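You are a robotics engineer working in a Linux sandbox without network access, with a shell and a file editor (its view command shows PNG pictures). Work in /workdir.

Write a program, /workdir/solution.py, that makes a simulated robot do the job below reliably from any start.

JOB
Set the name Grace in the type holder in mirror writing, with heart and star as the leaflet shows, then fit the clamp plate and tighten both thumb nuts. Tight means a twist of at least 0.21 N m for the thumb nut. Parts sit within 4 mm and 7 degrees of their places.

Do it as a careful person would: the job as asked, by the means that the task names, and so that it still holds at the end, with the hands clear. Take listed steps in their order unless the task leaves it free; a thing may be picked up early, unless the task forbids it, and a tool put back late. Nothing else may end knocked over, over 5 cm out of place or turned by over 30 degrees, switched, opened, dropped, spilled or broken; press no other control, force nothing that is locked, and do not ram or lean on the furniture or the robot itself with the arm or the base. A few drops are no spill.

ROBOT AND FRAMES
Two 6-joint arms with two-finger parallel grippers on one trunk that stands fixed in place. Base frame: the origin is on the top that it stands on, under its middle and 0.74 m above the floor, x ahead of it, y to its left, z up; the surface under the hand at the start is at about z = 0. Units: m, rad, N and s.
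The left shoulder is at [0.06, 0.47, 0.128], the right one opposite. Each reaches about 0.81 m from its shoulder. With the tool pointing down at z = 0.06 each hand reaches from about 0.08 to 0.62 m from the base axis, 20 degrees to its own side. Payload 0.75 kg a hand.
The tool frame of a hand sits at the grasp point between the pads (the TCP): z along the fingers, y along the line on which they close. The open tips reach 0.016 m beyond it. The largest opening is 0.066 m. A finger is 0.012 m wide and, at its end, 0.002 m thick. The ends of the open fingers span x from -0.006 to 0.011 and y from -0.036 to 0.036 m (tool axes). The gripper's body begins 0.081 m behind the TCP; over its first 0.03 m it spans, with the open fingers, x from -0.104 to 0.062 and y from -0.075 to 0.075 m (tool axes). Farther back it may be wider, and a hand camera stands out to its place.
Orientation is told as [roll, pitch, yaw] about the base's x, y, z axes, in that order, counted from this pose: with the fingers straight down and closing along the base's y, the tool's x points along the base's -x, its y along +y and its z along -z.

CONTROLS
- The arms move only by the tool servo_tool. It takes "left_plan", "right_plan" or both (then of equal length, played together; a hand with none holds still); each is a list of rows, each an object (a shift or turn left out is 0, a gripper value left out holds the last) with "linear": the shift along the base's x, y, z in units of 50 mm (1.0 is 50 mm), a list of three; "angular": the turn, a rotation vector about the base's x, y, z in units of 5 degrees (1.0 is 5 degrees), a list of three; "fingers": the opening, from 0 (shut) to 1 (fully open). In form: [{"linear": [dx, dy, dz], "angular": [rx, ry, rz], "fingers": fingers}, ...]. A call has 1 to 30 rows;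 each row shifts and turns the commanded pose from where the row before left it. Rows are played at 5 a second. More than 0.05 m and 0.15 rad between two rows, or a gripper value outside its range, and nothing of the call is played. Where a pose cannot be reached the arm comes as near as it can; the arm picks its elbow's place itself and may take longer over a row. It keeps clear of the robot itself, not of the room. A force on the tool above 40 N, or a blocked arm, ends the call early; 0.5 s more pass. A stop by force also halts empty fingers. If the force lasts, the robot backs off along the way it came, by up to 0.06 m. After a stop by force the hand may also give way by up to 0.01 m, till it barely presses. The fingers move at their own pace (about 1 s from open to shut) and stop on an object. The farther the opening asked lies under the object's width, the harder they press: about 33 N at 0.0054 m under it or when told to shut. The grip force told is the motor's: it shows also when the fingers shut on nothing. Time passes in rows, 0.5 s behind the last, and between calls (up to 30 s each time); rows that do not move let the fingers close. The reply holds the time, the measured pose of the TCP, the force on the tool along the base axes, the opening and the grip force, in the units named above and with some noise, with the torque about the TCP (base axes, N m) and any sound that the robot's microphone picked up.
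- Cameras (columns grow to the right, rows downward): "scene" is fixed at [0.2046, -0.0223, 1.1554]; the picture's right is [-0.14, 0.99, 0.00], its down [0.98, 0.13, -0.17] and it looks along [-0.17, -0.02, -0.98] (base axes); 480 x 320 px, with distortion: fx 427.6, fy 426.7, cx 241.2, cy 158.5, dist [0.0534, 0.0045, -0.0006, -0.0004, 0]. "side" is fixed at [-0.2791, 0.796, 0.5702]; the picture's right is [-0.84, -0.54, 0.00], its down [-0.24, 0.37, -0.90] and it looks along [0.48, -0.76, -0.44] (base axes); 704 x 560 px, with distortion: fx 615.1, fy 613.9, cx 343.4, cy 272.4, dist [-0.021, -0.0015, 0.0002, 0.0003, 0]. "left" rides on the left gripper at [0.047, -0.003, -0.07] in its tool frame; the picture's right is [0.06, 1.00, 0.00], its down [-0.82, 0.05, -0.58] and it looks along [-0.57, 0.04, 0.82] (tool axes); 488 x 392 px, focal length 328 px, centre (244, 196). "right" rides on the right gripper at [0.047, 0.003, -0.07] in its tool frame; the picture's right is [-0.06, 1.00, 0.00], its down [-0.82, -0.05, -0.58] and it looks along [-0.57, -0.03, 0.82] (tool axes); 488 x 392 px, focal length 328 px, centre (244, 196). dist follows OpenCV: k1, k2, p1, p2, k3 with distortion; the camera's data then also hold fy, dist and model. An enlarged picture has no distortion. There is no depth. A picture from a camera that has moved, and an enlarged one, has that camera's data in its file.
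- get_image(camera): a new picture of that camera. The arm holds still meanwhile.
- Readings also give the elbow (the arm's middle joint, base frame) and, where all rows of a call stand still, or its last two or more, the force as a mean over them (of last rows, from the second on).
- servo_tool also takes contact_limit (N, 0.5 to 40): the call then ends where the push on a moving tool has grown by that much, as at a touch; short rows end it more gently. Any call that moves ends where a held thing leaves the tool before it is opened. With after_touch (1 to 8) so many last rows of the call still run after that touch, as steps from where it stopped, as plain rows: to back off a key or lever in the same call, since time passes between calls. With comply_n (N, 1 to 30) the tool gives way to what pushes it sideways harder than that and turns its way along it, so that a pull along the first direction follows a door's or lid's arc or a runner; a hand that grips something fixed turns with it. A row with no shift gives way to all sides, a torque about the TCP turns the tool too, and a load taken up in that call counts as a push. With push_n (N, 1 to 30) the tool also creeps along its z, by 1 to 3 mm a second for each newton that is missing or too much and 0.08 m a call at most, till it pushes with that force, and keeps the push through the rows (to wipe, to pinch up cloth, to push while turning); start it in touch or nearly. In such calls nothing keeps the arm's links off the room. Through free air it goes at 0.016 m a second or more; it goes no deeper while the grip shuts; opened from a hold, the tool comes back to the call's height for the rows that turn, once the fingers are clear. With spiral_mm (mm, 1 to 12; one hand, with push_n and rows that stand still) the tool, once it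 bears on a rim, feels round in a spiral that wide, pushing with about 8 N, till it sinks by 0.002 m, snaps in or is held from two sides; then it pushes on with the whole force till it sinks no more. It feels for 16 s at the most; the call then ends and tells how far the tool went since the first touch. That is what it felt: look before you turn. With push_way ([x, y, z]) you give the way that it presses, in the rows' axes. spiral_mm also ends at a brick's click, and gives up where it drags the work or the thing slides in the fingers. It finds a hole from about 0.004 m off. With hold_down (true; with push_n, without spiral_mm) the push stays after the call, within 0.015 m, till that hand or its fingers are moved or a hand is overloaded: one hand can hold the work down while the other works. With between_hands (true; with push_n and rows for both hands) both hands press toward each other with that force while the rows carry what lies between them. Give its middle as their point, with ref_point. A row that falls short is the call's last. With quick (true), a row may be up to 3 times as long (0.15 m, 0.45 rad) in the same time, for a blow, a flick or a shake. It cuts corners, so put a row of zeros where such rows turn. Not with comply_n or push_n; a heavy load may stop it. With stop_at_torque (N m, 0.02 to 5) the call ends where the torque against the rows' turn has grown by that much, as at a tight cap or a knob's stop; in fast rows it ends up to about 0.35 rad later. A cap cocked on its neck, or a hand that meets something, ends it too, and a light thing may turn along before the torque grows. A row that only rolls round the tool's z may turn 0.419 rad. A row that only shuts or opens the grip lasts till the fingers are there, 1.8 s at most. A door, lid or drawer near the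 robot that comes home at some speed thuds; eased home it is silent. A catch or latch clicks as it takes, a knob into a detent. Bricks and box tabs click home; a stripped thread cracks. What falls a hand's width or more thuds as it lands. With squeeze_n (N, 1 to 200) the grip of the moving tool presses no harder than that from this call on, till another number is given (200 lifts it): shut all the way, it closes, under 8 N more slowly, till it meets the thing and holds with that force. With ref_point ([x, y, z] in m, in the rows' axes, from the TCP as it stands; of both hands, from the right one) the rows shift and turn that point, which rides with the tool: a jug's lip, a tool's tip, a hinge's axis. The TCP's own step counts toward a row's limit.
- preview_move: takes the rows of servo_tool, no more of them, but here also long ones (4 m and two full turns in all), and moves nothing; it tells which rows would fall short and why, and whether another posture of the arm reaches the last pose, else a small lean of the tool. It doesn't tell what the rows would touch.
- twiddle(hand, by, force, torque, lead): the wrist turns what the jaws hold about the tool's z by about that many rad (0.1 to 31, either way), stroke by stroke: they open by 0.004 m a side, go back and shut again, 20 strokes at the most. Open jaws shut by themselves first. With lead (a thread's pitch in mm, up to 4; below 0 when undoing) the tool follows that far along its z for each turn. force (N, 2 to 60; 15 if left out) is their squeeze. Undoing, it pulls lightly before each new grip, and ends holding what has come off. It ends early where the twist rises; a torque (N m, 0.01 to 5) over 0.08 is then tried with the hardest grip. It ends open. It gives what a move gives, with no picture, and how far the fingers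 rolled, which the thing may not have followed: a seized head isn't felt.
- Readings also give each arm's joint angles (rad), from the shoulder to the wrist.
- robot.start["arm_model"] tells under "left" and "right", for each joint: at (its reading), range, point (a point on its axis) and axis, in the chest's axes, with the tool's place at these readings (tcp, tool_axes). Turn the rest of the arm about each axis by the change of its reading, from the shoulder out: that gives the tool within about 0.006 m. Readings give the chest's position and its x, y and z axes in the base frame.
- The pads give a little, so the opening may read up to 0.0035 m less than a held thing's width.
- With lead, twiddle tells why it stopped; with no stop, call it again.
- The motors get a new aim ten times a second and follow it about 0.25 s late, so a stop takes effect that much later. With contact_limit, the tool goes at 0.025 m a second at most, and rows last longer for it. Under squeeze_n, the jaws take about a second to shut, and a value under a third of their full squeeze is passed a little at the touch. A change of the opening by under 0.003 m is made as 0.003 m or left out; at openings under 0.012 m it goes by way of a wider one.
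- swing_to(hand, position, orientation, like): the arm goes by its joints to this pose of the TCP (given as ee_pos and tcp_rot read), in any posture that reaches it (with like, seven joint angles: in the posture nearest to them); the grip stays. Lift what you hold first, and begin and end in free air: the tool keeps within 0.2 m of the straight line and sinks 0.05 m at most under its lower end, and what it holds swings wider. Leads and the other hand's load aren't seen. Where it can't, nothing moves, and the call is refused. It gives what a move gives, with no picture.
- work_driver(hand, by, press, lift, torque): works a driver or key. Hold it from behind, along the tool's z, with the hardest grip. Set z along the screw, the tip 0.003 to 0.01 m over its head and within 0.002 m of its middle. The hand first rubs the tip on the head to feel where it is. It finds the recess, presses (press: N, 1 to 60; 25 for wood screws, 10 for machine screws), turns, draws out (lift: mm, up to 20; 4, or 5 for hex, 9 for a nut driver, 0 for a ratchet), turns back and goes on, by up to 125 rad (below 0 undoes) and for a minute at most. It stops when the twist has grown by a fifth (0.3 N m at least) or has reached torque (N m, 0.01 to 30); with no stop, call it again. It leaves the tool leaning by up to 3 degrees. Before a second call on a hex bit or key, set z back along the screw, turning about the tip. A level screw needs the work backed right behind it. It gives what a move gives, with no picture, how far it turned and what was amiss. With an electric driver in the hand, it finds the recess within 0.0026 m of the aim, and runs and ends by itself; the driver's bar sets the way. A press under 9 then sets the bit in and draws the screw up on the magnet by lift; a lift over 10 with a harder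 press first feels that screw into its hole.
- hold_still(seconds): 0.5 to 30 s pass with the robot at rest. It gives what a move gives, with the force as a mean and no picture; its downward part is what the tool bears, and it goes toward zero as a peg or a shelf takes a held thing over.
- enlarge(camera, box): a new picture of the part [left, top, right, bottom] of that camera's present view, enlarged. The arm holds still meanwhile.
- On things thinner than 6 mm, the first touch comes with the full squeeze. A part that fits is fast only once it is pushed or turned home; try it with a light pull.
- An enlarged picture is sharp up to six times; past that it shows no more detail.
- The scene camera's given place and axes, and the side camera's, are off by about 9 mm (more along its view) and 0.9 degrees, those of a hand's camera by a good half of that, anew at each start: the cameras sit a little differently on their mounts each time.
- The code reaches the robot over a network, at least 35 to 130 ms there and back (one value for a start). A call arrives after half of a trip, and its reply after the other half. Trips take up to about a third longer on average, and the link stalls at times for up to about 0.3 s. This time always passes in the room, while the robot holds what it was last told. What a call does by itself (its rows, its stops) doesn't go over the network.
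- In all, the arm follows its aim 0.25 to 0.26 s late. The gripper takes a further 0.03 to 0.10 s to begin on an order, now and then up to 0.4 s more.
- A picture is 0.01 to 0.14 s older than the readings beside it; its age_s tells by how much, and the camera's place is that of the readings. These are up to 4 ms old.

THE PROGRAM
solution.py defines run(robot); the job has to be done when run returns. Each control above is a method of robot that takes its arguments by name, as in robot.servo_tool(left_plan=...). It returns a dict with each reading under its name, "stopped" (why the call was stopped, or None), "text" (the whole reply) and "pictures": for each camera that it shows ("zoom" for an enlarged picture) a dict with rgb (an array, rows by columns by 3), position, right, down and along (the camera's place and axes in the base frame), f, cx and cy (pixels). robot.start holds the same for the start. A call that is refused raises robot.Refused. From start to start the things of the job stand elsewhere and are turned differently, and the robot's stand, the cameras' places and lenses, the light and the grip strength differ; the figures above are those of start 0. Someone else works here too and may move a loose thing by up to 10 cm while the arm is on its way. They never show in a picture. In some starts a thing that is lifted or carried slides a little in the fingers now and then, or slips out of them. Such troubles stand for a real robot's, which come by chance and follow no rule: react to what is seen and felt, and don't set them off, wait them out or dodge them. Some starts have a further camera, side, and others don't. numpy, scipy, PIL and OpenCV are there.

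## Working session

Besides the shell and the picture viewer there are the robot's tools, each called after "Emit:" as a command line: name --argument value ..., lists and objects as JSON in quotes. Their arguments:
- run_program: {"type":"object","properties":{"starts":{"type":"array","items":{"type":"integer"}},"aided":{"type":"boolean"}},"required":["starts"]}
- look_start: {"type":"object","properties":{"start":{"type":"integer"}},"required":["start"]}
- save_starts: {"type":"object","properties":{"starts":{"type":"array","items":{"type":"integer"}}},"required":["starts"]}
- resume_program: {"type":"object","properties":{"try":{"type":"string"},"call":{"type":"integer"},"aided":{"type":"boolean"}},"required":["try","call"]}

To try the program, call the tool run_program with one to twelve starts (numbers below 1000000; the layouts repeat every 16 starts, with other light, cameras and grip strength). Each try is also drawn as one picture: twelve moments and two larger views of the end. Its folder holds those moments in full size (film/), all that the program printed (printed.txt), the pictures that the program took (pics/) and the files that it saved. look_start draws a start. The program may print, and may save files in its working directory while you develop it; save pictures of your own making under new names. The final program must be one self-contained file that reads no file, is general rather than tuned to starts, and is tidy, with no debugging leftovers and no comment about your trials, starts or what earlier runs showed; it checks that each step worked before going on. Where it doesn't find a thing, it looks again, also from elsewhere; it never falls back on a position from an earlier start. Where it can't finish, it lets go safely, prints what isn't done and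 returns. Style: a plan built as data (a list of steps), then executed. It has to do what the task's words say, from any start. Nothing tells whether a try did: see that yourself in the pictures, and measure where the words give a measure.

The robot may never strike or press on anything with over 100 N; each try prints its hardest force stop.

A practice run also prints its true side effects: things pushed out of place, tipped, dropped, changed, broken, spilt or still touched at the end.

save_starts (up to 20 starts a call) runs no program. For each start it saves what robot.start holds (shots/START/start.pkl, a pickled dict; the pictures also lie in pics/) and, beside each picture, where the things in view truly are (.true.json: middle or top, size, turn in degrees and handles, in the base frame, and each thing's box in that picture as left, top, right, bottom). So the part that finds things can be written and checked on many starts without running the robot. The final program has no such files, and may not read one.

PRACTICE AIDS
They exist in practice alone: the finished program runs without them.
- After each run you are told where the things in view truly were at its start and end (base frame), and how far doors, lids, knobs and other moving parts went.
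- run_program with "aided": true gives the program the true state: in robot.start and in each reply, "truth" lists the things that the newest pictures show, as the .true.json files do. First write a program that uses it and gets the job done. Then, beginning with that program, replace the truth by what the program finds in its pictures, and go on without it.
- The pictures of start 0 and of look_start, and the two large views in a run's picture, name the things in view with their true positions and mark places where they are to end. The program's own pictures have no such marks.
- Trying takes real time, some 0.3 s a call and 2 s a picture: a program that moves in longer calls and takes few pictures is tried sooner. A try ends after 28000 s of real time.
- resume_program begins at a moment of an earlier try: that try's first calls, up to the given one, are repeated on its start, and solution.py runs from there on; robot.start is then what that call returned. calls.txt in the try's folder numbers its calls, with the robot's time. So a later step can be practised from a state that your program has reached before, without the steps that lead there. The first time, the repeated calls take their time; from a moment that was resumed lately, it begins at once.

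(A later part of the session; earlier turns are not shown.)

```bash
cd /workdir && sed -n 1,420p src/80_job.py
```

```text
# ------------------------------------------------------------------ handling things

ROW = ["star", "E", "C", "A", "R", "G", "heart"]
STUDS = {"far nut": -STUD_OFFSET, "near nut": STUD_OFFSET}
SHAPES = {**TYPES, "holder": HOLDER, "plate": PLATE, "stud": STUD, **dict.fromkeys(STUDS, NUT)}
HALF_TURN = spin(Z, math.pi)
QUARTERS = [np.eye(4), HALF_TURN, spin(Z, 90 * DEG), spin(Z, -90 * DEG)]
TRAVEL_LEVEL, FIRM_TOUCH, CROWDED = 58 * MM, 13, 3

# How a thing is taken: its width and height, the fingers' opening, the height of their tips, the place of its middle
# along the tool's x, the turns about its own z at which it is the same to the fingers, and those of a grasp across it.
Grip = namedtuple("Grip", "width height opening tips ahead turns across", defaults=(MM, QUARTERS[:2], ()))
GRIPS = {
    **dict.fromkeys(TYPES, Grip(TYPE_BODY, TYPE_HEIGHT, 40 * MM, 11.5 * MM, across=QUARTERS[2:])),
    **dict.fromkeys(STUDS, Grip(2 * NUT_RADIUS, NUT_HEIGHT, 44 * MM, 3 * MM, 0.5 * MM,
                                [spin(Z, k * 20 * DEG) for k in range(18)])),
    "plate": Grip(PLATE_SIZE[1], PLATE_HEIGHT, 54 * MM, 0.5 * MM, 2 * MM),
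}


def ways_to_lie(name):
    """The shape and the grip for each way in which a type or a nut may lie after a fall."""
    if name in STUDS:
        grip = GRIPS[name]
        return {"rim": (fallen_nut(90 * DEG), grip._replace(height=2 * NUT_RADIUS, tips=8 * MM, turns=QUARTERS[:2])),
                "head": (fallen_nut(math.pi), grip._replace(tips=6 * MM))}
    shape, slope, across = TYPES[name], 10 * DEG, QUARTERS[2:]
    flat, sloping = ([base @ turn for turn in across] for base in (shift(4.5 * MM), shift(6.5 * MM) @ spin(Y, -slope)))
    return {"side": (fallen_type(shape, 0, 90 * DEG),
                     Grip(TYPE_FOOT, shape.width, 36 * MM, 7 * MM, across=flat)),
            "end": (fallen_type(shape, 90 * DEG, 90 * DEG + slope),
                    Grip(TYPE_HEIGHT, 25 * MM, 36 * MM, 9 * MM, across=sloping)),
            "head": (fallen_type(shape, 90 * DEG, math.pi),
                     Grip(TYPE_FOOT, TYPE_HEIGHT, 38 * MM, 9 * MM, across=across))}


FALLEN = {name: {f"{name} on its {part}": way for part, way in ways_to_lie(name).items()} for name in (*TYPES, *STUDS)}
SHAPES.update({way: shape for ways in FALLEN.values() for way, (shape, _) in ways.items()})
GRIPS.update({way: grip for ways in FALLEN.values() for way, (_, grip) in ways.items()})
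# To stand a thing up, the hand takes it leaning by the first angle and turns it by the second.
LEAN, TIP = -42 * DEG, 82 * DEG

# How far a loose thing may be turned, tilted or shifted if it does not fit where it is expected.
ASTRAY = {**dict.fromkeys(TYPES, spread((4, 4, 3), (12, 8, 70))), "plate": spread((5, 5, 6), (18, 3, 3))}

# Where the table is looked at from: a camera, and the bearing of the arms, counted toward the middle.
OUTLOOKS = [*product(["scene"], (-45, -80)), *product(["right"], (15, 45, 75, 110)), *product(["left"], (40, 70, 100))]


def grasp_of(name, lean=0.0):
    """The tool's pose in the frame of a thing that it takes, leaning about the line on which the fingers close."""
    grip = GRIPS[name]
    middle = shift(z=(grip.tips + grip.height) / 2)
    upright = DOWN @ shift(x=-grip.ahead, z=-FINGER_TIP - grip.tips)
    return shift(13 * MM * lean, 0, 4 * MM * abs(lean)) @ middle @ spin(Y, lean) @ invert(middle) @ upright


def within(miss, xyz, rpy):
    """Whether a miss keeps to so many millimetres and degrees."""
    return (abs(miss) <= np.sqrt(np.diag(spread(xyz, rpy)))).all()


class Hands:
    """Finds, takes, carries and puts down things. `known` are those whose place on the map is believed,
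    `unsure` those of them that may have fallen over, `placed` those that are in the holder.
    `barren` holds for each thing the places where it was looked for in vain."""

    def __init__(self, robot):
        self.robot, self.world = robot, Map()
        self.arms = self.left, self.right = [Arm(robot, self.world, side) for side in ("left", "right")]
        self.world.enter(("scene", "mount"), spread(12, 0.9))
        self.known, self.unsure, self.placed, self.barren = set(), set(), [], defaultdict(list)
        self.chart, self.room = None, {}

    # -------------------------------------------------------------- seeing

    def survey(self, *names):
        """Look over the table, from one place after another, till these things are known."""
        for camera, bearing in OUTLOOKS:
            if self.known.issuperset(names):
                return
            for arm in self.arms:
                self.park(arm, bearing * DEG, *((0.28, 20 * DEG) if arm.side == camera else (0.2,)))
            if camera == "scene":
                view = View(self.robot.get_image(camera=camera)["pictures"][camera])
                sight = Sight(view, camera, view.told, {"mount": np.eye(6)}, np.eye(4))
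            else:
                arm = getattr(self, camera)
                if not arm.load:
                    arm.grip(FULL_OPENING)
                sight = arm.look()
            pose = self.world.camera(sight)
            self.take_in(Chart(enlargements(self.robot, camera, sight.view, pose), pose), sight, names)
        if not self.known.issuperset(names):
            self.barren.clear()
            raise Trouble("cannot find " + ", ".join(sorted(set(names) - self.known)))

    def missed(self, name):
        """Note that a thing was not to be had where the map has it."""
        self.known.discard(name)
        self.barren[name].append(self.world.poses[name])

    def take_in(self, chart, sight, wanted):
        """Enter in the map what the chart shows of the things that are not known."""
        poses = self.world.poses
        lost = (GRIPS.keys() & poses.keys()) - self.known

        def vain_looks(name, pose):
            return sum(math.dist(pose[:2, 3], place[:2, 3]) < 25 * MM for place in self.barren[name])

        def new_nuts(*sketch):
            return [nut for nut in chart.patches(*sketch) if all(vain_looks(name, nut) < 2 for name in STUDS)
                    and all(apart(nut, poses[name]) > 22 * MM for name in self.known & STUDS.keys())]

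        nuts = new_nuts("nut", 0.45 if STUDS.keys() & wanted else 0.6, 5)
        found = {**chart.types(), **dict(zip(["holder"], chart.holders())), **dict(zip(["plate"], chart.plates())),
                 **dict(zip([name for name in STUDS if name not in self.known], nuts))}
        found = {name: pose for name, pose in found.items() if name == "holder" or vain_looks(name, pose) < 2}
        self.unsure |= lost & found.keys() & STUDS.keys()
        if sight.sensor == "scene":
            for name in lost & FALLEN.keys() - found.keys():
                patches = chart.patches("fallen type", 0.72, 2) if name in TYPES else new_nuts("fallen nut", 0.72, 5)
                if patches:
                    found[name] = min(patches, key=lambda patch: apart(patch, poses[name]) + vain_looks(name, patch))
                    self.unsure.add(name)
            for place, arms, enough in (("spot", self.arms, 55 * MM), ("yard", [self.left], 150 * MM)):
                found[place], self.room[place] = chart.free_spot([arm.shoulder for arm in arms], enough)
            self.chart, self.known = chart, self.known - {"spot", "yard"}
        for name in sorted(set(found) - self.known):
            pose = found[name]
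            doubt = spread((0, 0, 5), (14, 3, 0)) if name == "plate" else spread((0, 0, 0.3), (0.1, 0.1, 0))
            if name in lost:
                pose, doubt = self.raised(name, pose, chart.eye), 2 * doubt + spread((0, 0, 2), (3, 3, 0))
            self.world.sighted(name, sight, pose, doubt)
            self.known.add(name)

    def raised(self, name, pose, eye):
        """Where a thing is that seems to have this pose, if it lies on the holder, on what is in it or on the plate."""
        steps = np.outer(np.arange(50) * MM, (eye - pose[:3, 3]) / (eye - pose[:3, 3])[2])
        depths = [SHAPES[base].hides(self.world.poses[base], pose[:3, 3] + steps[1:], eye).sum()
                  for base in self.known & {"holder", "plate", *self.placed} - {name}]
        return shift(*steps[max(depths, default=0)]) @ pose

    def screens(self, arm, sight, name):
        """The things that may hide part of the named one."""
        eye = invert(self.world.camera(sight))
        others = {other: eye @ self.world.poses[other] for other in ["holder"] + self.placed}
        if arm.load:
            others[arm.load] = invert(arm.mount) @ arm.hold
        return [(SHAPES[other], pose) for other, pose in others.items() if other != name]

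    def see(self, arm, sight, name):
        """Find the thing in this picture and enter that in the map. Tells whether it was there."""
        shape, screens = SHAPES[name], self.screens(arm, sight, name)
        guess, doubt, _ = self.world.expect(name, sight)
        found = locate(shape, sight.view, guess, doubt, screens)
        if found.share < 0.75 and name in ASTRAY and name not in self.placed:
            other = locate(shape, sight.view, guess, doubt + ASTRAY[name], screens)
            if other.share > 0.7 and other.count > 1.2 * found.count:
                self.world.put(name, self.world.camera(sight) @ other.pose, spread(3, 3))
                guess, doubt, _ = self.world.expect(name, sight)
                found = fit(shape, sight.view, guess, doubt, screens)
        if found.share < shape.enough or found.count < 20:
            return False
        if name in TYPES and name not in self.placed:
            if any(fit(other, sight.view, guess, doubt, screens, start=found.pose).share > found.share + 0.04
                   for other in TYPES.values()):
                return False
        self.world.learn(name, sight, found)
        return True

    def see_load(self, arm, sight):
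        """Find how the load sits between the fingers. Tells whether it is there."""
        guess, axes, best = invert(arm.mount) @ arm.hold, np.kron(np.eye(2), arm.hold[:3, :3]), None
        for slack in (0.4, 2.5):
            doubt = axes.T @ spread(np.multiply((1, 0.5, 1), slack), (1, 2 * slack + 1, slack + 1)) @ axes
            found = locate(SHAPES[arm.load], sight.view, guess, doubt, self.screens(arm, sight, arm.load))
            best = found if best is None or found.share > best.share + 0.1 else best
            if best.share > 0.8:
                break
        if best.share < SHAPES[arm.load].enough:
            return False
        arm.hold = arm.mount @ best.pose
        return True

    def watch(self, arm, marks):
        """Take a picture and find the load and the marks in it. At least one of the marks has to show."""
        sight = arm.look()
        if arm.load and not self.see_load(arm, sight):
            raise Trouble(f"{arm.load} is not seen in the hand")
        for slack in (0, 3):
            self.world.loosen((arm.side, "local"), spread(slack, slack / 6))
            if any([self.see(arm, sight, name) for name in marks]) or not marks:
                return
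        if marks[0] not in self.placed:
            self.missed(marks[0])
        raise Trouble(f"{marks[0]} is not where it was")

    # -------------------------------------------------------------- moving

    def route(self, arm, pose):
        """The way to a pose of the tool: up, inward, round the shoulder, outward and down."""
        hanging = abs(arm.hold[2, 3]) + 0.1 * SHAPES[arm.load].radius if arm.load else FINGER_TIP
        start, end = (arm.polar(shift(z=max(0, TRAVEL_LEVEL + hanging - at[2, 3])) @ at) for at in (arm.pose, pose))
        trunk = arm.polar(np.eye(4))[1]
        crossing = (start[1] - trunk) * (end[1] - trunk) < 0
        between = []
        if crossing or abs(end[1] - start[1]) > 25 * DEG:
            radius = np.clip(min(start[0], end[0]), 0.2, 0.27 if crossing else REACH)
            between = [np.r_[radius, at[1], max(start[2], end[2]), at[3:]] for at in (start, end)]
        return [arm.from_polar(polar) for polar in (start, *between, end)] + [pose]

    def travel(self, arm, pose, opening=None):
        arm.move(*self.route(arm, pose), opening=opening)

    def park(self, arm, bearing=50 * DEG, height=0.12, lean=0.0):
        """Draw the hand in to its shoulder, at a bearing that is counted toward the middle."""
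        inward = -np.sign(arm.shoulder[1])
        pose = arm.from_polar(np.array([0.21, inward * bearing, height, 0, lean, 0]))
        if apart(pose, arm.pose) > 20 * MM:
            self.travel(arm, pose)

    def go(self, arm, anchor, goal, marks, **options):
        """Move the load, or the empty tool, to a pose in the anchor's frame, and look. Gives the miss."""
        arm.move(self.world.poses[anchor] @ goal @ invert(arm.hold), **{"pace": SLOW, **options})
        self.watch(arm, marks)
        return gap(goal, invert(self.world.poses[anchor]) @ arm.pose @ arm.hold)

    def steer(self, arm, anchor, goal, marks, xyz, rpy):
        """Go there and correct, till the miss is within so many millimetres and degrees or hardly more."""
        sag = arm.sag
        for tries in range(7):
            miss = self.go(arm, anchor, goal, marks)
            if within(miss / (1 + 0.25 * tries), xyz, rpy):
                return
            if np.linalg.norm(miss[:3]) > 2.5 * MM and (arm.force > FIRM_TOUCH or tries > 3):
                break
        arm.sag = sag
        raise (Blocked if miss[2] > 2.5 * MM else Trouble)(f"the {arm.side} hand does not come to rest over {anchor}")

    def reaches(self, arm, pose):
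        """Whether the arm can travel to over this pose and come down to it."""
        return arm.reaches(*self.route(arm, pose @ shift(z=-60 * MM)), pose)

    # -------------------------------------------------------------- taking and putting down

    def crowding(self, name, grasp):
        """How many points of the open fingers would meet other things."""
        poses = self.world.poses
        fingers = apply(poses[name] @ grasp, finger_shape(GRIPS[name].opening + 3 * MM).points)
        return sum(SHAPES[other].hides(poses[other], fingers, poses[name][:3, 3] + Z).sum()
                   for other in self.known & SHAPES.keys() - {name})

    def choose(self, arm, name, turns, leans):
        """The grasp that is in reach, leaves the fingers room and is easiest on the wrist; None without any.
        Where room is short, the thing is taken higher up."""
        pose, grip = self.world.poses[name], GRIPS[name]
        lifts = [shift(z=part * (grip.height - grip.tips)) for part in (0, 0.2, 0.4)]
        least = min(self.crowding(name, lifts[-1] @ turn @ grasp_of(name)) for turn in (*grip.turns, *grip.across))
        easy = -np.sign(arm.shoulder[1]) * 45 * DEG * (arm.polar(pose)[0] > 0.24)
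        for lean, lift in product(leans, lifts):
            grasps = [lift @ turn @ grasp_of(name, lean * DEG) for turn in turns]
            grasps = [grasp for grasp in grasps if self.crowding(name, grasp) <= max(least, CROWDED)]
            for grasp in sorted(grasps, key=lambda grasp: abs(arm.polar(pose @ grasp)[5] - easy))[:9]:
                if self.reaches(arm, pose @ grasp):
                    return grasp
        return None

    def size_up(self, arm, name, turns, leans):
        """Choose a grasp and look at the thing from over it: first from afar if its place is vague, and again
        if it lies otherwise than was thought. Gives the grasp, or None."""
        world, grip = self.world, GRIPS[name]
        for looks in range(3):
            thought, grasp = world.poses[name], self.choose(arm, name, turns, leans)
            if grasp is None:
                break
            vague = not looks and arm.doubt(name, thought @ grasp) > 8 * MM
            back, height = (20 * MM, 115 * MM) if vague else (0, 50 * MM)
            self.travel(arm, thought @ grasp @ shift(back, 0, grip.tips - grip.height - height), grip.opening)
            self.watch(arm, [name])
            if not vague and self.crowding(name, grasp) <= CROWDED and within(gap(thought, world.poses[name]), 25, 10):
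                break
        return grasp

    def approach(self, arm, name, grasp):
        """Bring the open fingers round a thing, with the tool at `grasp` in its frame. Tells whether they had room."""
        world, grip = self.world, GRIPS[name]
        clear = grip.height - grip.tips + 5 * MM
        if self.crowding(name, grasp) > CROWDED:
            return False
        if name == "plate":
            self.steer(arm, name, grasp @ shift(z=-clear), [name], (2, 2, 3), 2)
            for opening in (grip.opening, grip.width + 3 * MM):
                arm.grip(opening)
                overhang = abs(world.poses[name][2, 1]) * (opening - grip.width + 3 * MM) / 2
                miss = self.go(arm, name, grasp @ shift(z=0.5 * MM - overhang), [name], pace=SLOW / 2, touching=True)
                if miss[2] > PLATE_HEIGHT:
                    return False
            return True
        with suppress(Blocked):
            self.steer(arm, name, grasp @ shift(z=-clear), [name], (2, 2, 3), 2)
            self.steer(arm, name, grasp, [name], 1.2, 1.5)
            return True
        return False

    def drag(self, arm, name):
        """Draw a thing toward open ground, with the shut fingers pressed on its top."""
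        pose, grip = self.world.poses[name], GRIPS[name]
        top = level(apply(pose, grip.height * Z), yaw_of(arm.pose @ DOWN)) @ DOWN @ shift(-3 * MM, 0, -FINGER_TIP)
        arm.move(shift(z=30 * MM) @ top, pace=2 * SLOW)
        arm.grip(0)
        arm.move(shift(z=8 * MM) @ top, pace=SLOW)
        pressed = arm.lower(top, (0, 3, 6, 9))
        arm.move(shift(*(grip.width / 2 + 14 * MM) * self.chart.way_out(pose)) @ pressed, pace=SLOW / 2, touching=True)
        arm.move(shift(z=30 * MM) @ arm.pose, pace=SLOW)

    def close_on(self, arm, name):
        """Shut the fingers. Tells whether they stopped at the thing; if not, they open again."""
        arm.grip(0)
        held = GRIPS[name].width / 2 < arm.opening < GRIPS[name].width + 1.5 * MM
        if not held:
            arm.grip(GRIPS[name].opening)
        return held

    def pick(self, arm, name, turns, leans=(0,)):
        """Take a thing in one of these ways. Tells whether any of them was in reach."""
        grasp = self.size_up(arm, name, turns, leans)
        if grasp is None:
            self.park(arm)
            return False
        try:
            if not self.approach(arm, name, grasp):
                self.drag(arm, name)
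                raise Trouble(f"the fingers had no room round {name}")
            hold = invert(arm.pose) @ self.world.poses[name]
            if not self.close_on(arm, name):
                raise Trouble(f"the fingers did not close on {name}")
        except Trouble:
            self.known.discard(name.split(" on its ")[0])
            raise
        arm.load, arm.hold = name, shift(y=invert(grasp)[1, 3] - hold[1, 3]) @ hold
        arm.move(shift(z=10 * MM) @ arm.pose, pace=SLOW)
        self.watch(arm, [])
        return True

    def take(self, name):
        """Take a thing in the plainest way that either arm manages. Gives that arm."""
        for turns, leans, arm in product((GRIPS[name].turns, GRIPS[name].across), ((0,), (20, -20)), self.arms):
            if self.pick(arm, name, turns, leans):
                return arm
        self.missed(name)
        raise Trouble(f"{name} is out of reach")

    def release(self, arm, pose, doubt):
        """Let go of the load, which is then expected at this pose, and lift the hand."""
        name = arm.load
        arm.grip(GRIPS[name].width + 11 * MM)
        arm.load, arm.hold = None, np.eye(4)
        self.world.put(name, pose, doubt)
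        arm.move(shift(z=30 * MM) @ arm.pose, pace=2 * SLOW)

    def put_down(self, arm, place="spot", ways=None):
        """Set the load on a free place, in the first of these ways that is in reach, and draw the hand back.
        If there is no room even at a second look, it goes back to where it was taken."""
        name, needed = arm.load, SHAPES[arm.load].radius + 2 * MM
        if self.room[place] < needed:
            self.known.discard(place)
        self.survey(place)
        goals = [self.world.poses[place] @ way for way in ways or GRIPS[name].turns]
        if self.room[place] < needed:
            goals = [self.world.poses[name]]
        goal = next((goal for goal in goals if self.reaches(arm, goal @ invert(arm.hold))), goals[0])
        self.travel(arm, shift(z=12 * MM) @ goal @ invert(arm.hold))
        self.see_load(arm, arm.look())
        arm.lower(goal @ invert(arm.hold), (3, 7, 11))
        self.release(arm, shift(*gap(goal, arm.pose @ arm.hold)[:2]) @ goal, spread((3, 3, 0.2), (0.1, 0.1, 3)))
        self.park(arm)

    def inspect(self, name):
        """See from two sides how a thing lies. Enters that in the map and gives its name."""
        world, sights = self.world, []
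        arm = min(self.arms, key=lambda arm: arm.polar(world.poses[name])[0])
        radius, bearing, height = arm.polar(world.poses[name])[:3]
        for yaw in (-55 * DEG, 55 * DEG):
            above = arm.from_polar(np.array([radius, bearing, height + 75 * MM, 0, 0, yaw]))
            self.travel(arm, above @ shift(25 * MM), FULL_OPENING)
            sights.append(arm.look())
        self.park(arm)
        doubts = world.expect(name, sights[0])[1] + spread((5, 5, 0), (0, 0, 18)), spread(2.5, 3)

        def trial(way, turn):
            pose, share, evidence = world.poses[name] @ turn, 0.0, 0.0
            for sight, doubt in zip(sights, doubts):
                camera = world.camera(sight)
                found = locate(SHAPES[way], sight.view, invert(camera) @ pose, doubt, self.screens(arm, sight, name))
                pose, share = camera @ found.pose, share + found.share / 2
                evidence += found.count * (found.share - 0.5)
            return evidence, share, way, pose

        trials = [trial(way, turn) for way, turn in product((name, *FALLEN[name]), QUARTERS)]
        _, share, way, pose = max(trials, key=lambda each: each[0])
        self.known.discard(name)
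        self.unsure.discard(name)
        if share < 0.55:
            self.missed(name)
            raise Trouble(f"it is not clear how {name} lies")
        world.put(way, pose, spread((3, 3, 1.5), 2))
        return way

    def stand_up(self, name):
        """If a thing has fallen over, take it one stage nearer to standing: the right hand brings it to the free spot,
        the left one carries it to the yard, where the hand has room to lean, and tips it there toward its foot."""
        way = self.inspect(name)
        if way == name:
            self.known.add(name)
            return
        arm = self.take(way)
        self.known.discard("spot")
```

```bash
cd /workdir && sed -n 420,700p src/80_job.py
```

```text
        self.known.discard("spot")
        if arm is self.right:
            self.put_down(arm)
        else:
            yard, tips = self.world.poses["yard"], GRIPS[way].tips
            leaning = shift(2 * MM, 0, tips + MM) @ spin(Y, LEAN) @ shift(z=-tips)
            yaws = [spin(Z, arm.polar(yard)[1] - yaw_of(yard) + yaw * DEG) for yaw in (90, -90, 45, -45, 0)]
            self.put_down(arm, "yard", [yaw for yaw in yaws if self.reaches(arm, yard @ yaw @ leaning @ grasp_of(way))])
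            if self.pick(arm, way, [leaning]):
                self.put_down(arm, "yard", [yaw @ tipped(SHAPES[way].points, TIP) for yaw in yaws])
        middle = apply(self.world.poses[way] @ SHAPES[way].rest, GRIPS[name].height / 2 * Z)
        self.world.put(name, level(middle * (1, 1, 0), yaw_of(self.world.poses[way])), spread((3, 3, 1), (2, 2, 0)))
        self.known.add(name)
        self.unsure.add(name)

    def fetch(self, name):
        """Get a thing into the right hand, held as it is to be fitted. What that hand cannot take so
        goes to the free spot first."""
        fitting = [HALF_TURN] if name in TYPES else GRIPS[name].turns, (0, -20, 20) if name == "plate" else (0,)
        if self.right.load == name:
            return
        for arm in self.arms:
            if arm.load:
                self.put_down(arm)
        self.survey(name, "holder", "spot")
        for _ in range(5):
            if name in self.unsure:
                self.stand_up(name)
        if name in self.unsure:
            raise Trouble(f"{name} does not stand up")
        self.park(self.left)
        if not self.pick(self.right, name, *fitting):
            self.put_down(self.take(name))
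            if not self.pick(self.right, name, *fitting):
                self.known.discard("spot")
                raise Trouble(f"{name} is out of reach where it was put")

    def recover(self):
        """After trouble: lift the hands and find out what they still hold. What is held awry is put down."""
        for arm in self.arms:
            name = arm.load
            if name and arm.opening < GRIPS[name].width / 2:
                self.world.poses[name], arm.load, arm.hold = arm.pose @ arm.hold, None, np.eye(4)
            if not arm.load:
                arm.grip(max(arm.opening, 40 * MM))
            arm.move(shift(z=np.clip(0.09 - arm.pose[2, 3], 0, 30 * MM)) @ arm.pose, pace=2 * SLOW)
            if arm.load and not self.see_load(arm, arm.look()):
                self.put_down(arm)
            if not arm.load:
                self.known.discard(name)


# ------------------------------------------------------------------ the job

# Where a part is aimed at one try after another, in parts of its play.
NUDGES = [(0, 0), (0, 0), (1, 0), (-1, 0), (0, -1), (0, 1), (0, 0), (1, -1), (-1, 1), (-1, -1), (1, 1), (0, 0)]
# How far off the studs the held plate and a held nut look to the camera when they are centred on them.
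PLATE_AIM, NUT_AIM = np.array([(0.4, 0), (0.2, -0.5)]) * MM

# The fingertips' height over the holder while they turn a nut, one stroke, and the part of it by which the hand
# is already turned when it sets a nut on its stud, so that the camera has the row in view.
TURNING_LEVEL, STROKE, ASKEW = 10.5 * MM, 160 * DEG, 90 * DEG
THREAD_START, PITCH = 11.7 * MM, MM
SNUG, TIGHT = 0.1, 0.31


class Job(Hands):
    """The steps of the plan. Each takes the name of its part, or None, and raises Trouble if it did not work."""

    def prepare(self, _):
        """Swing the arms out of the fixed camera's view and find how the hand cameras sit."""
        for bearing in (-45, -70, -20):
            for arm in self.arms:
                self.park(arm, bearing * DEG, 0.2)
            if all([arm.calibrate() for arm in self.arms]):
                return
        raise Trouble("the hand cameras do not show the fingers")

    def in_holder(self, name):
        return invert(self.world.poses["holder"]) @ self.world.poses[name]

    def facing(self, goal):
        """The goal for the load, turned so that the camera is on the side of the handle."""
        arm = self.right
        return max((goal @ turn for turn in GRIPS[arm.load].turns), key=lambda pose: (pose @ invert(arm.hold))[0, 0])

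    def hover(self, goal, marks):
        """Carry the load to a pose over the holder, and look."""
        self.survey("holder")
        self.travel(self.right, self.world.poses["holder"] @ goal @ invert(self.right.hold))
        self.watch(self.right, marks)

    def enter(self, entry, marks, play, depths):
        """Lower the load from the pose at which it meets its rim or stud to one depth after another, each with the
        millimetres by which it may fall short. If it is held up, the next try allows for how far it drifted aside."""
        arm, drift = self.right, np.zeros(2)
        for nudge in NUDGES:
            aim = shift(*np.multiply(nudge, play) * MM - drift) @ entry
            self.steer(arm, "holder", shift(z=2 * MM) @ aim, marks, (*np.maximum(play, 0.6), 1.2), (1.5, 1.5, 0.8))
            for depth, short in np.multiply(depths, MM):
                miss = self.go(arm, "holder", shift(z=-depth) @ aim, marks, pace=SLOW / 2, touching=True)
                if miss[2] > short:
                    break
            else:
                return
            drift = (drift + np.clip(miss[:2], -MM, MM)) / 2
        raise Trouble(f"{arm.load} does not go in")

    def check(self, name, goal, marks, xyz, rpy):
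        """See that a part that was let go of sits where it should."""
        self.watch(self.right, marks)
        self.watch(self.right, [name])
        if not within(gap(goal, self.in_holder(name)), xyz, rpy):
            raise Trouble(f"{name} does not sit right")
        self.placed.append(name)

    def set_type(self, name):
        """Lower a type into the slot and slide it up to the one before it."""
        arm, end = self.right, -SLOT_SIZE[0] / 2
        if self.placed:
            end = self.in_holder(self.placed[-1])[0, 3] + TYPES[self.placed[-1]].width / 2
        goal, marks = shift(end + TYPES[name].width / 2, 0, -SLOT_DEPTH), ["holder"] + self.placed[-2:]
        spare, play = {ROW[0]: (6 * MM, 2), ROW[-1]: (0.6 * MM, 0.5)}.get(name, (3 * MM, 1.2))
        entry = shift(spare, 0, SLOT_DEPTH) @ goal
        self.fetch(name)
        self.hover(shift(7 * MM, 0, 26 * MM) @ entry, marks)
        self.steer(arm, "holder", shift(6 * MM, 0, 21 * MM) @ entry, marks, (2, 3, 4), 2)
        self.steer(arm, "holder", shift(4 * MM, 0, 7 * MM) @ entry, marks, 2, 2)
        self.enter(entry, marks, (play, 0.4), [(4.7, 2.7), (9, 5.2)])
        miss = self.go(arm, "holder", shift(-3 * MM, 1.5 * MM) @ goal, marks, pace=SLOW / 3, touching=True)
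        pose = self.world.poses["holder"] @ shift(max(miss[0] - 3 * MM, 0), miss[1] + 1.5 * MM) @ goal
        self.release(arm, pose, spread((1.2, 0.7, 1), (0.6, 0.6, 1.5)))
        self.check(name, goal, marks, (2.5, 2, 3.5), 5)

    def measure_holder(self, _):
        """See the empty holder from the side, and from its handle as the hand will come to it."""
        self.survey("holder")
        self.measure_row(None)
        self.hover(shift(-40 * MM, 0, 75 * MM) @ HALF_TURN @ DOWN, ["holder"])

    def measure_row(self, _):
        """See from the side how the types stand between the slot's ends and the studs."""
        self.world.loosen("holder", spread((1.5, 0, 0.5), 0))
        for x in (-15 * MM, 15 * MM):
            self.hover(shift(x, 0, 120 * MM) @ spin(Z, 90 * DEG) @ DOWN, self.placed + ["holder"])

    def fit_plate(self, name):
        """Lower the plate over both studs and the types."""
        arm, marks = self.right, ROW[:5]
        self.fetch(name)
        goal = self.facing(np.eye(4))
        self.hover(shift(z=35 * MM) @ goal, marks)
        self.steer(arm, "holder", shift(z=STUD_HEIGHT + 6 * MM) @ goal, marks, 2, 1)
        self.enter(shift(*PLATE_AIM, STUD_HEIGHT) @ goal, marks, (0.7, 0.6), [(3.4, 2.3)])
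        for y in np.array([1.5, 1, 0, 2, -1]) * MM:
            if self.go(arm, "holder", shift(0, y, 7 * MM) @ goal, marks, pace=SLOW / 2, touching=True)[2] < 3 * MM:
                break
        else:
            raise Trouble("the plate does not go over the types")
        self.go(arm, "holder", shift(0, MM, MM) @ goal, marks, pace=SLOW / 2, touching=True)
        self.release(arm, self.world.poses["holder"] @ goal, spread((0.7, 0.7, 1.5), 0.7))
        self.check(name, goal, marks, (2.5, 2.5, 3.8), 2.5)

    def start_nut(self, name, marks):
        """Find the stud, set the nut on it and give it a first stroke."""
        arm, world = self.right, self.world
        self.fetch(name)
        askew = spin(Z, -ASKEW) @ self.facing(np.eye(4))
        aside = shift(STUDS[name], 12 * MM, STUD_HEIGHT + 20 * MM) @ askew
        self.hover(shift(z=10 * MM) @ aside, marks)
        world.put_on("holder", "stud", shift(STUDS[name]), spread((1.2, 0.8, 0.3), 0.1))
        self.steer(arm, "holder", aside, marks + ["stud"], 2, 2)
        entry = shift(*self.in_holder("stud")[:2, 3] + NUT_AIM, STUD_HEIGHT) @ askew
        self.steer(arm, "holder", shift(z=7 * MM) @ entry, marks, 2, 2)
        self.enter(entry, marks, (0.6, 0.6), [(3.4, 2.4), (7.3, 5.3)])
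        arm.load, arm.hold = None, np.eye(4)
        world.put_on("holder", name, shift(z=THREAD_START - STUD_HEIGHT) @ entry, spread((0.5, 0.5, 1), 1))
        self.placed.append(name)
        self.stroke(name, marks, SNUG, ASKEW)

    def stroke(self, name, marks, torque, begun=0.0):
        """Turn the gripped nut, briskly while it runs free and in small steps once it bears, then open the fingers
        and turn them back. Tells whether the nut is down and has taken the torque."""
        arm, bears = self.right, False
        start = arm.aim[5] - begun
        arm.roll(8 * DEG)
        felt = [0.0] * 7 + [arm.torque]
        while arm.aim[5] < start + STROKE - DEG and not bears:
            if max(felt[-2:]) < SNUG:
                arm.roll(start + STROKE - arm.aim[5], stop_at_torque=SNUG)
                felt += [0.0, SNUG]
            else:
                arm.roll(np.clip((torque - arm.torque) / 0.02, 2, 8) * DEG)
                felt.append(arm.torque)
                bears = np.mean(felt[-3:]) >= torque or np.mean(felt[-8:]) >= 0.83 * torque
        cocked = bears and self.in_holder(name)[2, 3] > PLATE_HEIGHT + 3 * MM
        if cocked:
            arm.roll(start - arm.aim[5] - 40 * DEG)
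        turn = arm.aim[5] - start - begun
        self.world.poses[name] = self.world.poses[name] @ spin(Z, -turn) @ shift(z=-PITCH * turn / (2 * math.pi))
        self.world.loosen(name, spread(0.25, (0.2, 0.2, 5)))
        arm.grip(GRIPS[name].width + 11 * MM)
        sight = arm.look()
        for mark in marks:
            self.see(arm, sight, mark)
        arm.roll(start - arm.aim[5], quick=True)
        return bears and not cocked

    def turn_nut(self, name, torque):
        """Screw a nut down till it takes this torque."""
        arm, marks = self.right, (ROW[:2] if STUDS[name] < 0 else ROW[:-3:-1]) + ["plate"]
        grasp = shift(z=TURNING_LEVEL + FINGER_TIP) @ HALF_TURN @ DOWN
        if name not in self.placed:
            self.start_nut(name, marks)
        else:
            self.hover(shift(STUDS[name] + 40 * MM, 0, 40 * MM) @ grasp, marks)
            self.steer(arm, "holder", shift(STUDS[name], 0, 22 * MM) @ grasp, marks, (2, 2, 3), 2)
        for _ in range(24):
            axis = shift(*self.in_holder(name)[:2, 3]) @ grasp @ invert(arm.wrist)
            self.steer(arm, "holder", axis, marks + [name], (1.2, 1.2, 1.8), (1.2, 1.2, 5))
            if not self.close_on(arm, name):
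                self.placed.remove(name)
                self.known.discard(name)
                raise Trouble(f"{name} is not on its stud")
            if self.stroke(name, marks, torque):
                arm.move(shift(z=30 * MM) @ arm.pose, pace=2 * SLOW)
                return
        raise Trouble(f"{name} does not get tight")

    def screw_on(self, name):
        self.turn_nut(name, SNUG)

    def tighten(self, name):
        self.turn_nut(name, TIGHT)

    def leave(self, _):
        """Put down whatever is held and draw the hands back."""
        for arm in self.arms:
            if arm.load:
                self.put_down(arm)
            self.park(arm, height=0.2)


TRIES = 10
PLAN = [
    ("find the hand cameras' places", Job.prepare, None),
    ("measure the holder", Job.measure_holder, None),
    *((f"set the type {name}", Job.set_type, name) for name in ROW[:-1]),
    ("measure the gap that is left", Job.measure_row, None),
    (f"set the type {ROW[-1]}", Job.set_type, ROW[-1]),
    ("measure the row", Job.measure_row, None),
    ("fit the clamp plate", Job.fit_plate, "plate"),
    *((f"screw on the {name}", Job.screw_on, name) for name in STUDS),
    *((f"tighten the {name}", Job.tighten, name) for name in STUDS),
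]


def attempt(job, words, action, name):
    """Do one step, and try again after trouble. Tells whether it was done."""
    for tries in range(TRIES):
        try:
            if tries:
                job.recover()
            action(job, name)
            return True
        except (Trouble, job.robot.Refused) as trouble:
            print(f"{words}: {trouble}")
    return False


def run(robot):
    job, steps = Job(robot), list(PLAN)
    while steps and attempt(job, *steps[0]):
        steps.pop(0)
    if not attempt(job, "clear the hands", Job.leave, None):
        steps.append(("clear the hands",))
    print("Not done: " + "; ".join(step[0] for step in steps) if steps else "Done.")
```

```bash
cd /workdir && cat dev/s15.py dev/s14.py dev/e17.py dev/mos.py; cat dev/tail.py; cat dev/tr.sh; cat dev/lib.py | head -60; ls tmp/mos | wc -l
```

```text
# glyph readings on cached mosaics: python3 dev/s15.py part parts pattern...
from s11 import *
F=sorted(sum([glob.glob('tmp/mos/'+a+'*') for a in sys.argv[3:]],[])) if len(sys.argv)>3 else firsts()
for f in F[int(sys.argv[1])::int(sys.argv[2])]:
    ch=cached(f); t=time.process_time(); G=sorted(ch.glyphs(),key=lambda m:-m[0]); t=time.process_time()-t
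    taken=[]; seen={}; extra=[]
    for m,n,c,y in G:
        if all(math.dist(c,o)*COARSE>11*MM for o in taken):
            taken.append(c)
            if n in seen: extra.append('%s%.2f@%.0f,%.0f'%(n[:2],m,*ch.place_of(c)[:2]*100))
            else: seen[n]=m
    print(f[8:-4].replace('start','').replace('scene','s'),'%.0fs'%t,len(seen),' '.join('%s%.2f'%(n[:2],m) for n,m in list(seen.items())[-3:]),'missing',sorted(set(TYPES)-set(seen)),'extra',extra[:3],flush=True)
from s11 import *
def crop(ch,x,y,r=0.09,z=1):
    c=(np.array([x,y])-CHART[:2,3])/FINE+(np.array(ch.image.shape[1::-1])-1)/2; n=int(r/FINE)
    im=cv2.getRectSubPix(ch.image,(2*n,2*n),tuple(map(float,c)))
    return cv2.resize(np.ascontiguousarray(im[:,:,::-1]).clip(0,255).astype(np.uint8),None,fx=z,fy=z)
def kinds(ch,x,y,r=0.09,z=1):
    col=dict(table=(200,200,200),wood=(60,140,220),red=(0,0,255),teal=(160,160,0),blue=(255,0,0),brass=(0,255,255),black=(255,0,255))
    im=np.zeros((*CHART_SIZE[::-1],3),np.float32)
    for k,c in col.items(): im[ch.kinds[k]>0]=c
    im=cv2.resize(im,ch.image.shape[1::-1],interpolation=cv2.INTER_NEAREST)
    class O: image=im[:,:,::-1].copy()
    return crop(O,x,y,r,z)
if __name__=='__main__':
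    ims=[]
    for f,x,y in (('048_start150_scene_0006',.29,.12),('048_start150_right_0233',.29,.12),('048_start142_scene_0006',.13,-.33),('048_start142_scene_0531',.13,-.33)):
        ch=cached('tmp/mos/'+f+'.npz'); ims+=[crop(ch,x,y,.12),kinds(ch,x,y,.12)]
        print(f,sc(ch,'type',14).round(2).tolist()); print(sc(ch,'nut',3))
    mont(ims,'tmp/a.png',4,1)

# dev: drop each part once on purpose, at a random point of its carry
import random as _random
_due={}; _play0=Arm.play
def _play1(arm,rows,**o):
    name=arm.load
    if not _due: _random.seed(int(abs(arm.robot.start['left_ee_pos'][0])*1e4)+SEED); _due['x']=0
    if name in DROPPED and len(rows)>2 and 'fingers' not in rows[0]:
        if name not in _due: _due[name]=('left',2) if name in TYPES and _random.random()<.15 else ('right',_random.choice([2,2,3,3,4,4,5] if name in TYPES else [2,2,3,4]))
        side,k=_due[name]
        if side==arm.side and k>0:
            _due[name]=side,k-1
            if k==1:
                i=_random.randrange(max(0,len(rows)-12),len(rows)-2); part=rows[:i]+[{**r,'fingers':min(1,(GRIPS[name].width+14*MM)/FULL_OPENING)} for r in rows[i:i+2]]
                _play0(arm,part); arm.aim,arm.command,arm.adrift=arm.angles,arm.chain(arm.angles+arm.sag/2)[0],True
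                arm.grip(0); H=invert(arm.world.poses['holder'])@arm.pose@arm.hold
                raise Trouble('dropped on purpose at %s'%(H[:3,3]*1e3).round())
    return _play0(arm,rows,**o)
Arm.play=_play1
# cache the charts' images of all stored mosaics: tmp/mos/RUN_call.pkl
from lib import *
from show import loadrun
os.makedirs('tmp/mos',exist_ok=True)
for d in sorted(sum([glob.glob('runs/'+a+'*') for a in sys.argv[1:]],[])):
    try: L,N,P=loadrun(d)
    except Exception as e: print(d,e); continue
    I=[i for i in P if L[i][0]=='enlarge']
    if not I: continue
    for g in np.split(I,np.flatnonzero(np.diff(I)>1)+1)[:int(os.environ.get("M",8))]:
        cam=L[g[0]][1]['camera']; f='tmp/mos/%s_%s_%04d.npz'%(d[5:],cam,g[0])
        if os.path.exists(f): continue
        V=[load(P[i]) for i in g]; ch=Chart(V,V[0].told)
        np.savez_compressed(f,image=ch.image.round().astype(np.uint8),camera=V[0].told); print(f,flush=True)


# ---- dev only
import pickle as _pickle, time as _time, traceback as _tb, base64 as _b64, zlib as _z
np.set_printoptions(precision=2, suppress=True, linewidth=200)
def mmdeg(v): return np.r_[v[:3]*1e3, np.degrees(v[3:])]
class _Log:
    def __init__(s, robot):
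        s.r=robot; s.log=[('start',{},s.strip(robot.start))]; s.start=robot.start; s.Refused=robot.Refused; s.notes=[]; s.last=robot.start; s.lines=[]; s.base=globals().get('BASE',0)
    def strip(s, r):
        d=dict(r); d['pictures']={c:{k:v for k,v in p.items() if k!='rgb'} for c,p in r.get('pictures',{}).items()}; return d
    def __getattr__(s, name):
        def f(**k):
            try: r=getattr(s.r,name)(**k)
            except s.Refused as e:
                s.log.append((name,k,{'refused':str(e)})); s.say('REFUSED',name,e); raise
            s.log.append((name,k,s.strip(r)))
            if 'time' in r: s.last=r
            if r.get('stopped') or name=='swing_to' or (name!='preview_move' and 'out of reach' in r.get('text','')) or 'sound' in r.get('text',''): s.say('  !',name,r.get('stopped'),[l for l in r['text'].split('\n') if 'sound' in l or 'rolled' in l])
            return r
        return f
    def say(s,*a): s.lines.append('%d t%.0f '%(len(s.log)-1,s.last.get('time',0))+' '.join(str(x) for x in a))
    def save(s): _pickle.dump((s.log,s.notes),open('log.pkl','wb')); open('trace.txt','w').write('\n'.join(s.lines)+'\n')
_locate=locate
def locate(shape,view,guess,doubt,screens=()):
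    t=_time.process_time(); f=_locate(shape,view,guess,doubt,screens)
    nm=lambda sh:next(k for k,v in {**TYPES,**{k:v for k,v in globals().items() if isinstance(v,Shape)},**{k:v for k,v in SHAPES.items() if ' on its ' in k}}.items() if v is sh)
    LOG.notes.append(dict(kind='fit',call=len(LOG.log)-1,shape=nm(shape),guess=guess,doubt=doubt,fit=tuple(f),screens=[(nm(a),b) for a,b in screens],clear=cv2.imencode('.png',view.clear)[1],cpu=_time.process_time()-t))
    return f
def _trace(cls,name,show):
    f=getattr(cls,name)
    def g(self,*a,**k):
        r=f(self,*a,**k); LOG.say(' ',name,*show(self,r,*a)); return r
    setattr(cls,name,g)
def _fits(): return ' '.join('%s%.2f'%(n['shape'][:2],n['fit'][1]) for n in LOG.notes if n['kind']=='fit' and n['call']==len(LOG.log)-1)
_trace(Hands,'go',lambda s,r,arm,anchor,goal,marks:(arm.side[0],anchor,(goal[:3,3]*1e3).round(1),'miss',mmdeg(r).round(1),'F',LOG.last.get(arm.side+'_ft_force'),_fits()))
_trace(Hands,'pick',lambda s,r,arm,name,*a:(arm.side,name,r,mmdeg(untwist(DOWN@arm.hold)).round(1),arm.opening))
_trace(Hands,'put_down',lambda s,r,arm,*a:(arm.side,*a[:1],LOG.last[arm.side+'_ft_force']))
def _best():
    N=[n for n in LOG.notes if n['kind']=='fit' and n['call']==len(LOG.log)-1]; b={}
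    for x,y in zip(N[::2],N[1::2]): b[x['shape'][-4:]]=max(b.get(x['shape'][-4:],(0,)),(round((x['fit'][1]+y['fit'][1])/2,2),round(x['fit'][1],2),round(y['fit'][1],2)))
    return b
_trace(Hands,'inspect',lambda s,r,name:(r,mmdeg(untwist(s.world.poses[r])).round(),_best()))
_trace(Hands,'take_in',lambda s,r,chart,sight,w:(sorted(s.known),'unsure',s.unsure,'room %s'%np.round(list(s.room.values()),3),[s.world.poses[k][:2,3].round(2) for k in('spot','yard') if k in s.world.poses],''))
_trace(Hands,'drag',lambda s,r,arm,name:(name,s.chart.way_out(s.world.poses[name]),[l[2].get(arm.side+'_ft_force') for l in LOG.log[-4:]]))
_trace(Job,'stroke',lambda s,r,name,*a:(name,r,mmdeg(untwist(s.in_holder(name))).round(1),_fits(),'tool',mmdeg(s.world.errors[s.world.slots['right','tool']]).round(2),'sag',(s.right.sag*1e3).round()))
_trace(Job,'hover',lambda s,r,*a:(_fits(),'rowX',np.array([s.in_holder(n)[0,3]*1e3 for n in s.placed if n in ROW]).round(1)))
_enter=Job.enter
def _e(s,entry,*a): LOG.say('  enter',(entry[:3,3]*1e3).round(1)); return _enter(s,entry,*a)
Job.enter=_e
_trace(Job,'check',lambda s,r,name,goal,*a:(name,mmdeg(gap(goal,s.in_holder(name))).round(1),_fits()))
_trace(Arm,'roll',lambda s,r,a:(round(a/DEG),'T',round(s.torque,2),'F',LOG.last['right_ft_force'],'pos',(s.reading[:3,3]*1e3).round(1),np.degrees(s.reading[:2,2]).round(1),s.opening))
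_print=print
def print(*a): LOG.say('##',*a); _print(LOG.lines[-1][:220])
def _state(job): return dict(world=job.world.__dict__,arms=[{k:v for k,v in a.__dict__.items() if k not in('robot','world')} for a in job.arms],job={k:v for k,v in job.__dict__.items() if k not in('robot','world','arms','left','right','chart')})
_attempt=attempt
def attempt(job,words,action,name):
    LOG.say('STEP',words); LOG.notes.append(dict(kind='state',call=len(LOG.log)-1+LOG.base,step=words,state=_pickle.dumps(_state(job))))
    r=_attempt(job,words,action,name); LOG.save(); return r
if 'STATE' in globals():
    def _init(job,robot):
        S=_pickle.loads(_z.decompress(_b64.b64decode(STATE))); job.robot=robot; job.world=Map(); job.world.__dict__.update(S['world']); job.unsure=set(); job.__dict__.update(S['job']); job.barren=defaultdict(list); job.room=job.room if isinstance(job.room,dict) else dict(spot=job.room,yard=.15)
        job.arms=job.left,job.right=[Arm.__new__(Arm) for _ in range(2)]
        for a,d in zip(job.arms,S['arms']): a.__dict__.update(d,robot=robot,world=job.world)
        if 'LOST' in globals():
            for a in job.arms:
                a.note(robot.start); a.aim=a.angles; a.command=a.chain(a.angles+a.sag)[0]; a.adrift=True
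            a=getattr(job,LOST[0]); a.load=LOST[1]; a.hold=invert(HALF_TURN@grasp_of(LOST[1])); a.settle(); a.grip(0); job.recover()
    Job.__init__=_init; PLAN=PLAN[([p[0] for p in PLAN]+['clear the hands']).index(STEP):]
if 'UNTIL' in globals(): PLAN=PLAN[:[p[0] for p in PLAN].index(UNTIL)+1]
_run=run
def run(robot):
    global LOG
    LOG=_Log(robot)
    try: _run(LOG)
    except Exception: _print(_tb.format_exc())
    finally:
        LOG.save(); _print('calls',len(LOG.log),'time',LOG.last['time'],'cpu',round(_time.process_time(),1))
#!/bin/sh
# brief trace: tr.sh RUN [pattern to drop]
grep -v -E "${2:- go | roll | enter |swing_to}" /workdir/runs/$1*/trace.txt | sed 's/\[.A., .*\] unsure/unsure/' | cut -c1-${W:-170}
import sys,os,glob,json,pickle,time
sys.path.insert(0,'/workdir/dev')
for _f in sorted(glob.glob('/workdir/src/*.py')): exec(compile(open(_f).read(),_f,'exec'))
from mont import mont
np.set_printoptions(precision=2,suppress=True,linewidth=200)
def shot(f):
    j=json.load(open(f[:-4]+'.json')); j['rgb']=np.ascontiguousarray(cv2.imread(f)[:,:,::-1]); return j
def load(f):
    v=View(shot(f)); v.name=f; return v
def draw(v,items,scale=1,text='',screens=()):
    im=cv2.resize(np.ascontiguousarray(v.rgb[:,:,::-1]),None,fx=scale,fy=scale,interpolation=cv2.INTER_CUBIC)
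    for k,(sh,pose) in enumerate(items):
        _,px,n=v.trace(sh,pose,screens)
        for u in px: cv2.circle(im,tuple(np.round(((u+.5)*scale-.5)*16).astype(int)),11,[(0,0,255),(0,255,0),(255,0,255),(255,255,0)][k%4],-1,cv2.LINE_AA,4)
    cv2.putText(im,text,(3,im.shape[0]-6),0,.45,(0,255,255),1); return im
def mmdeg(v): return np.r_[v[:3]*1e3,np.degrees(v[3:])]
385
```

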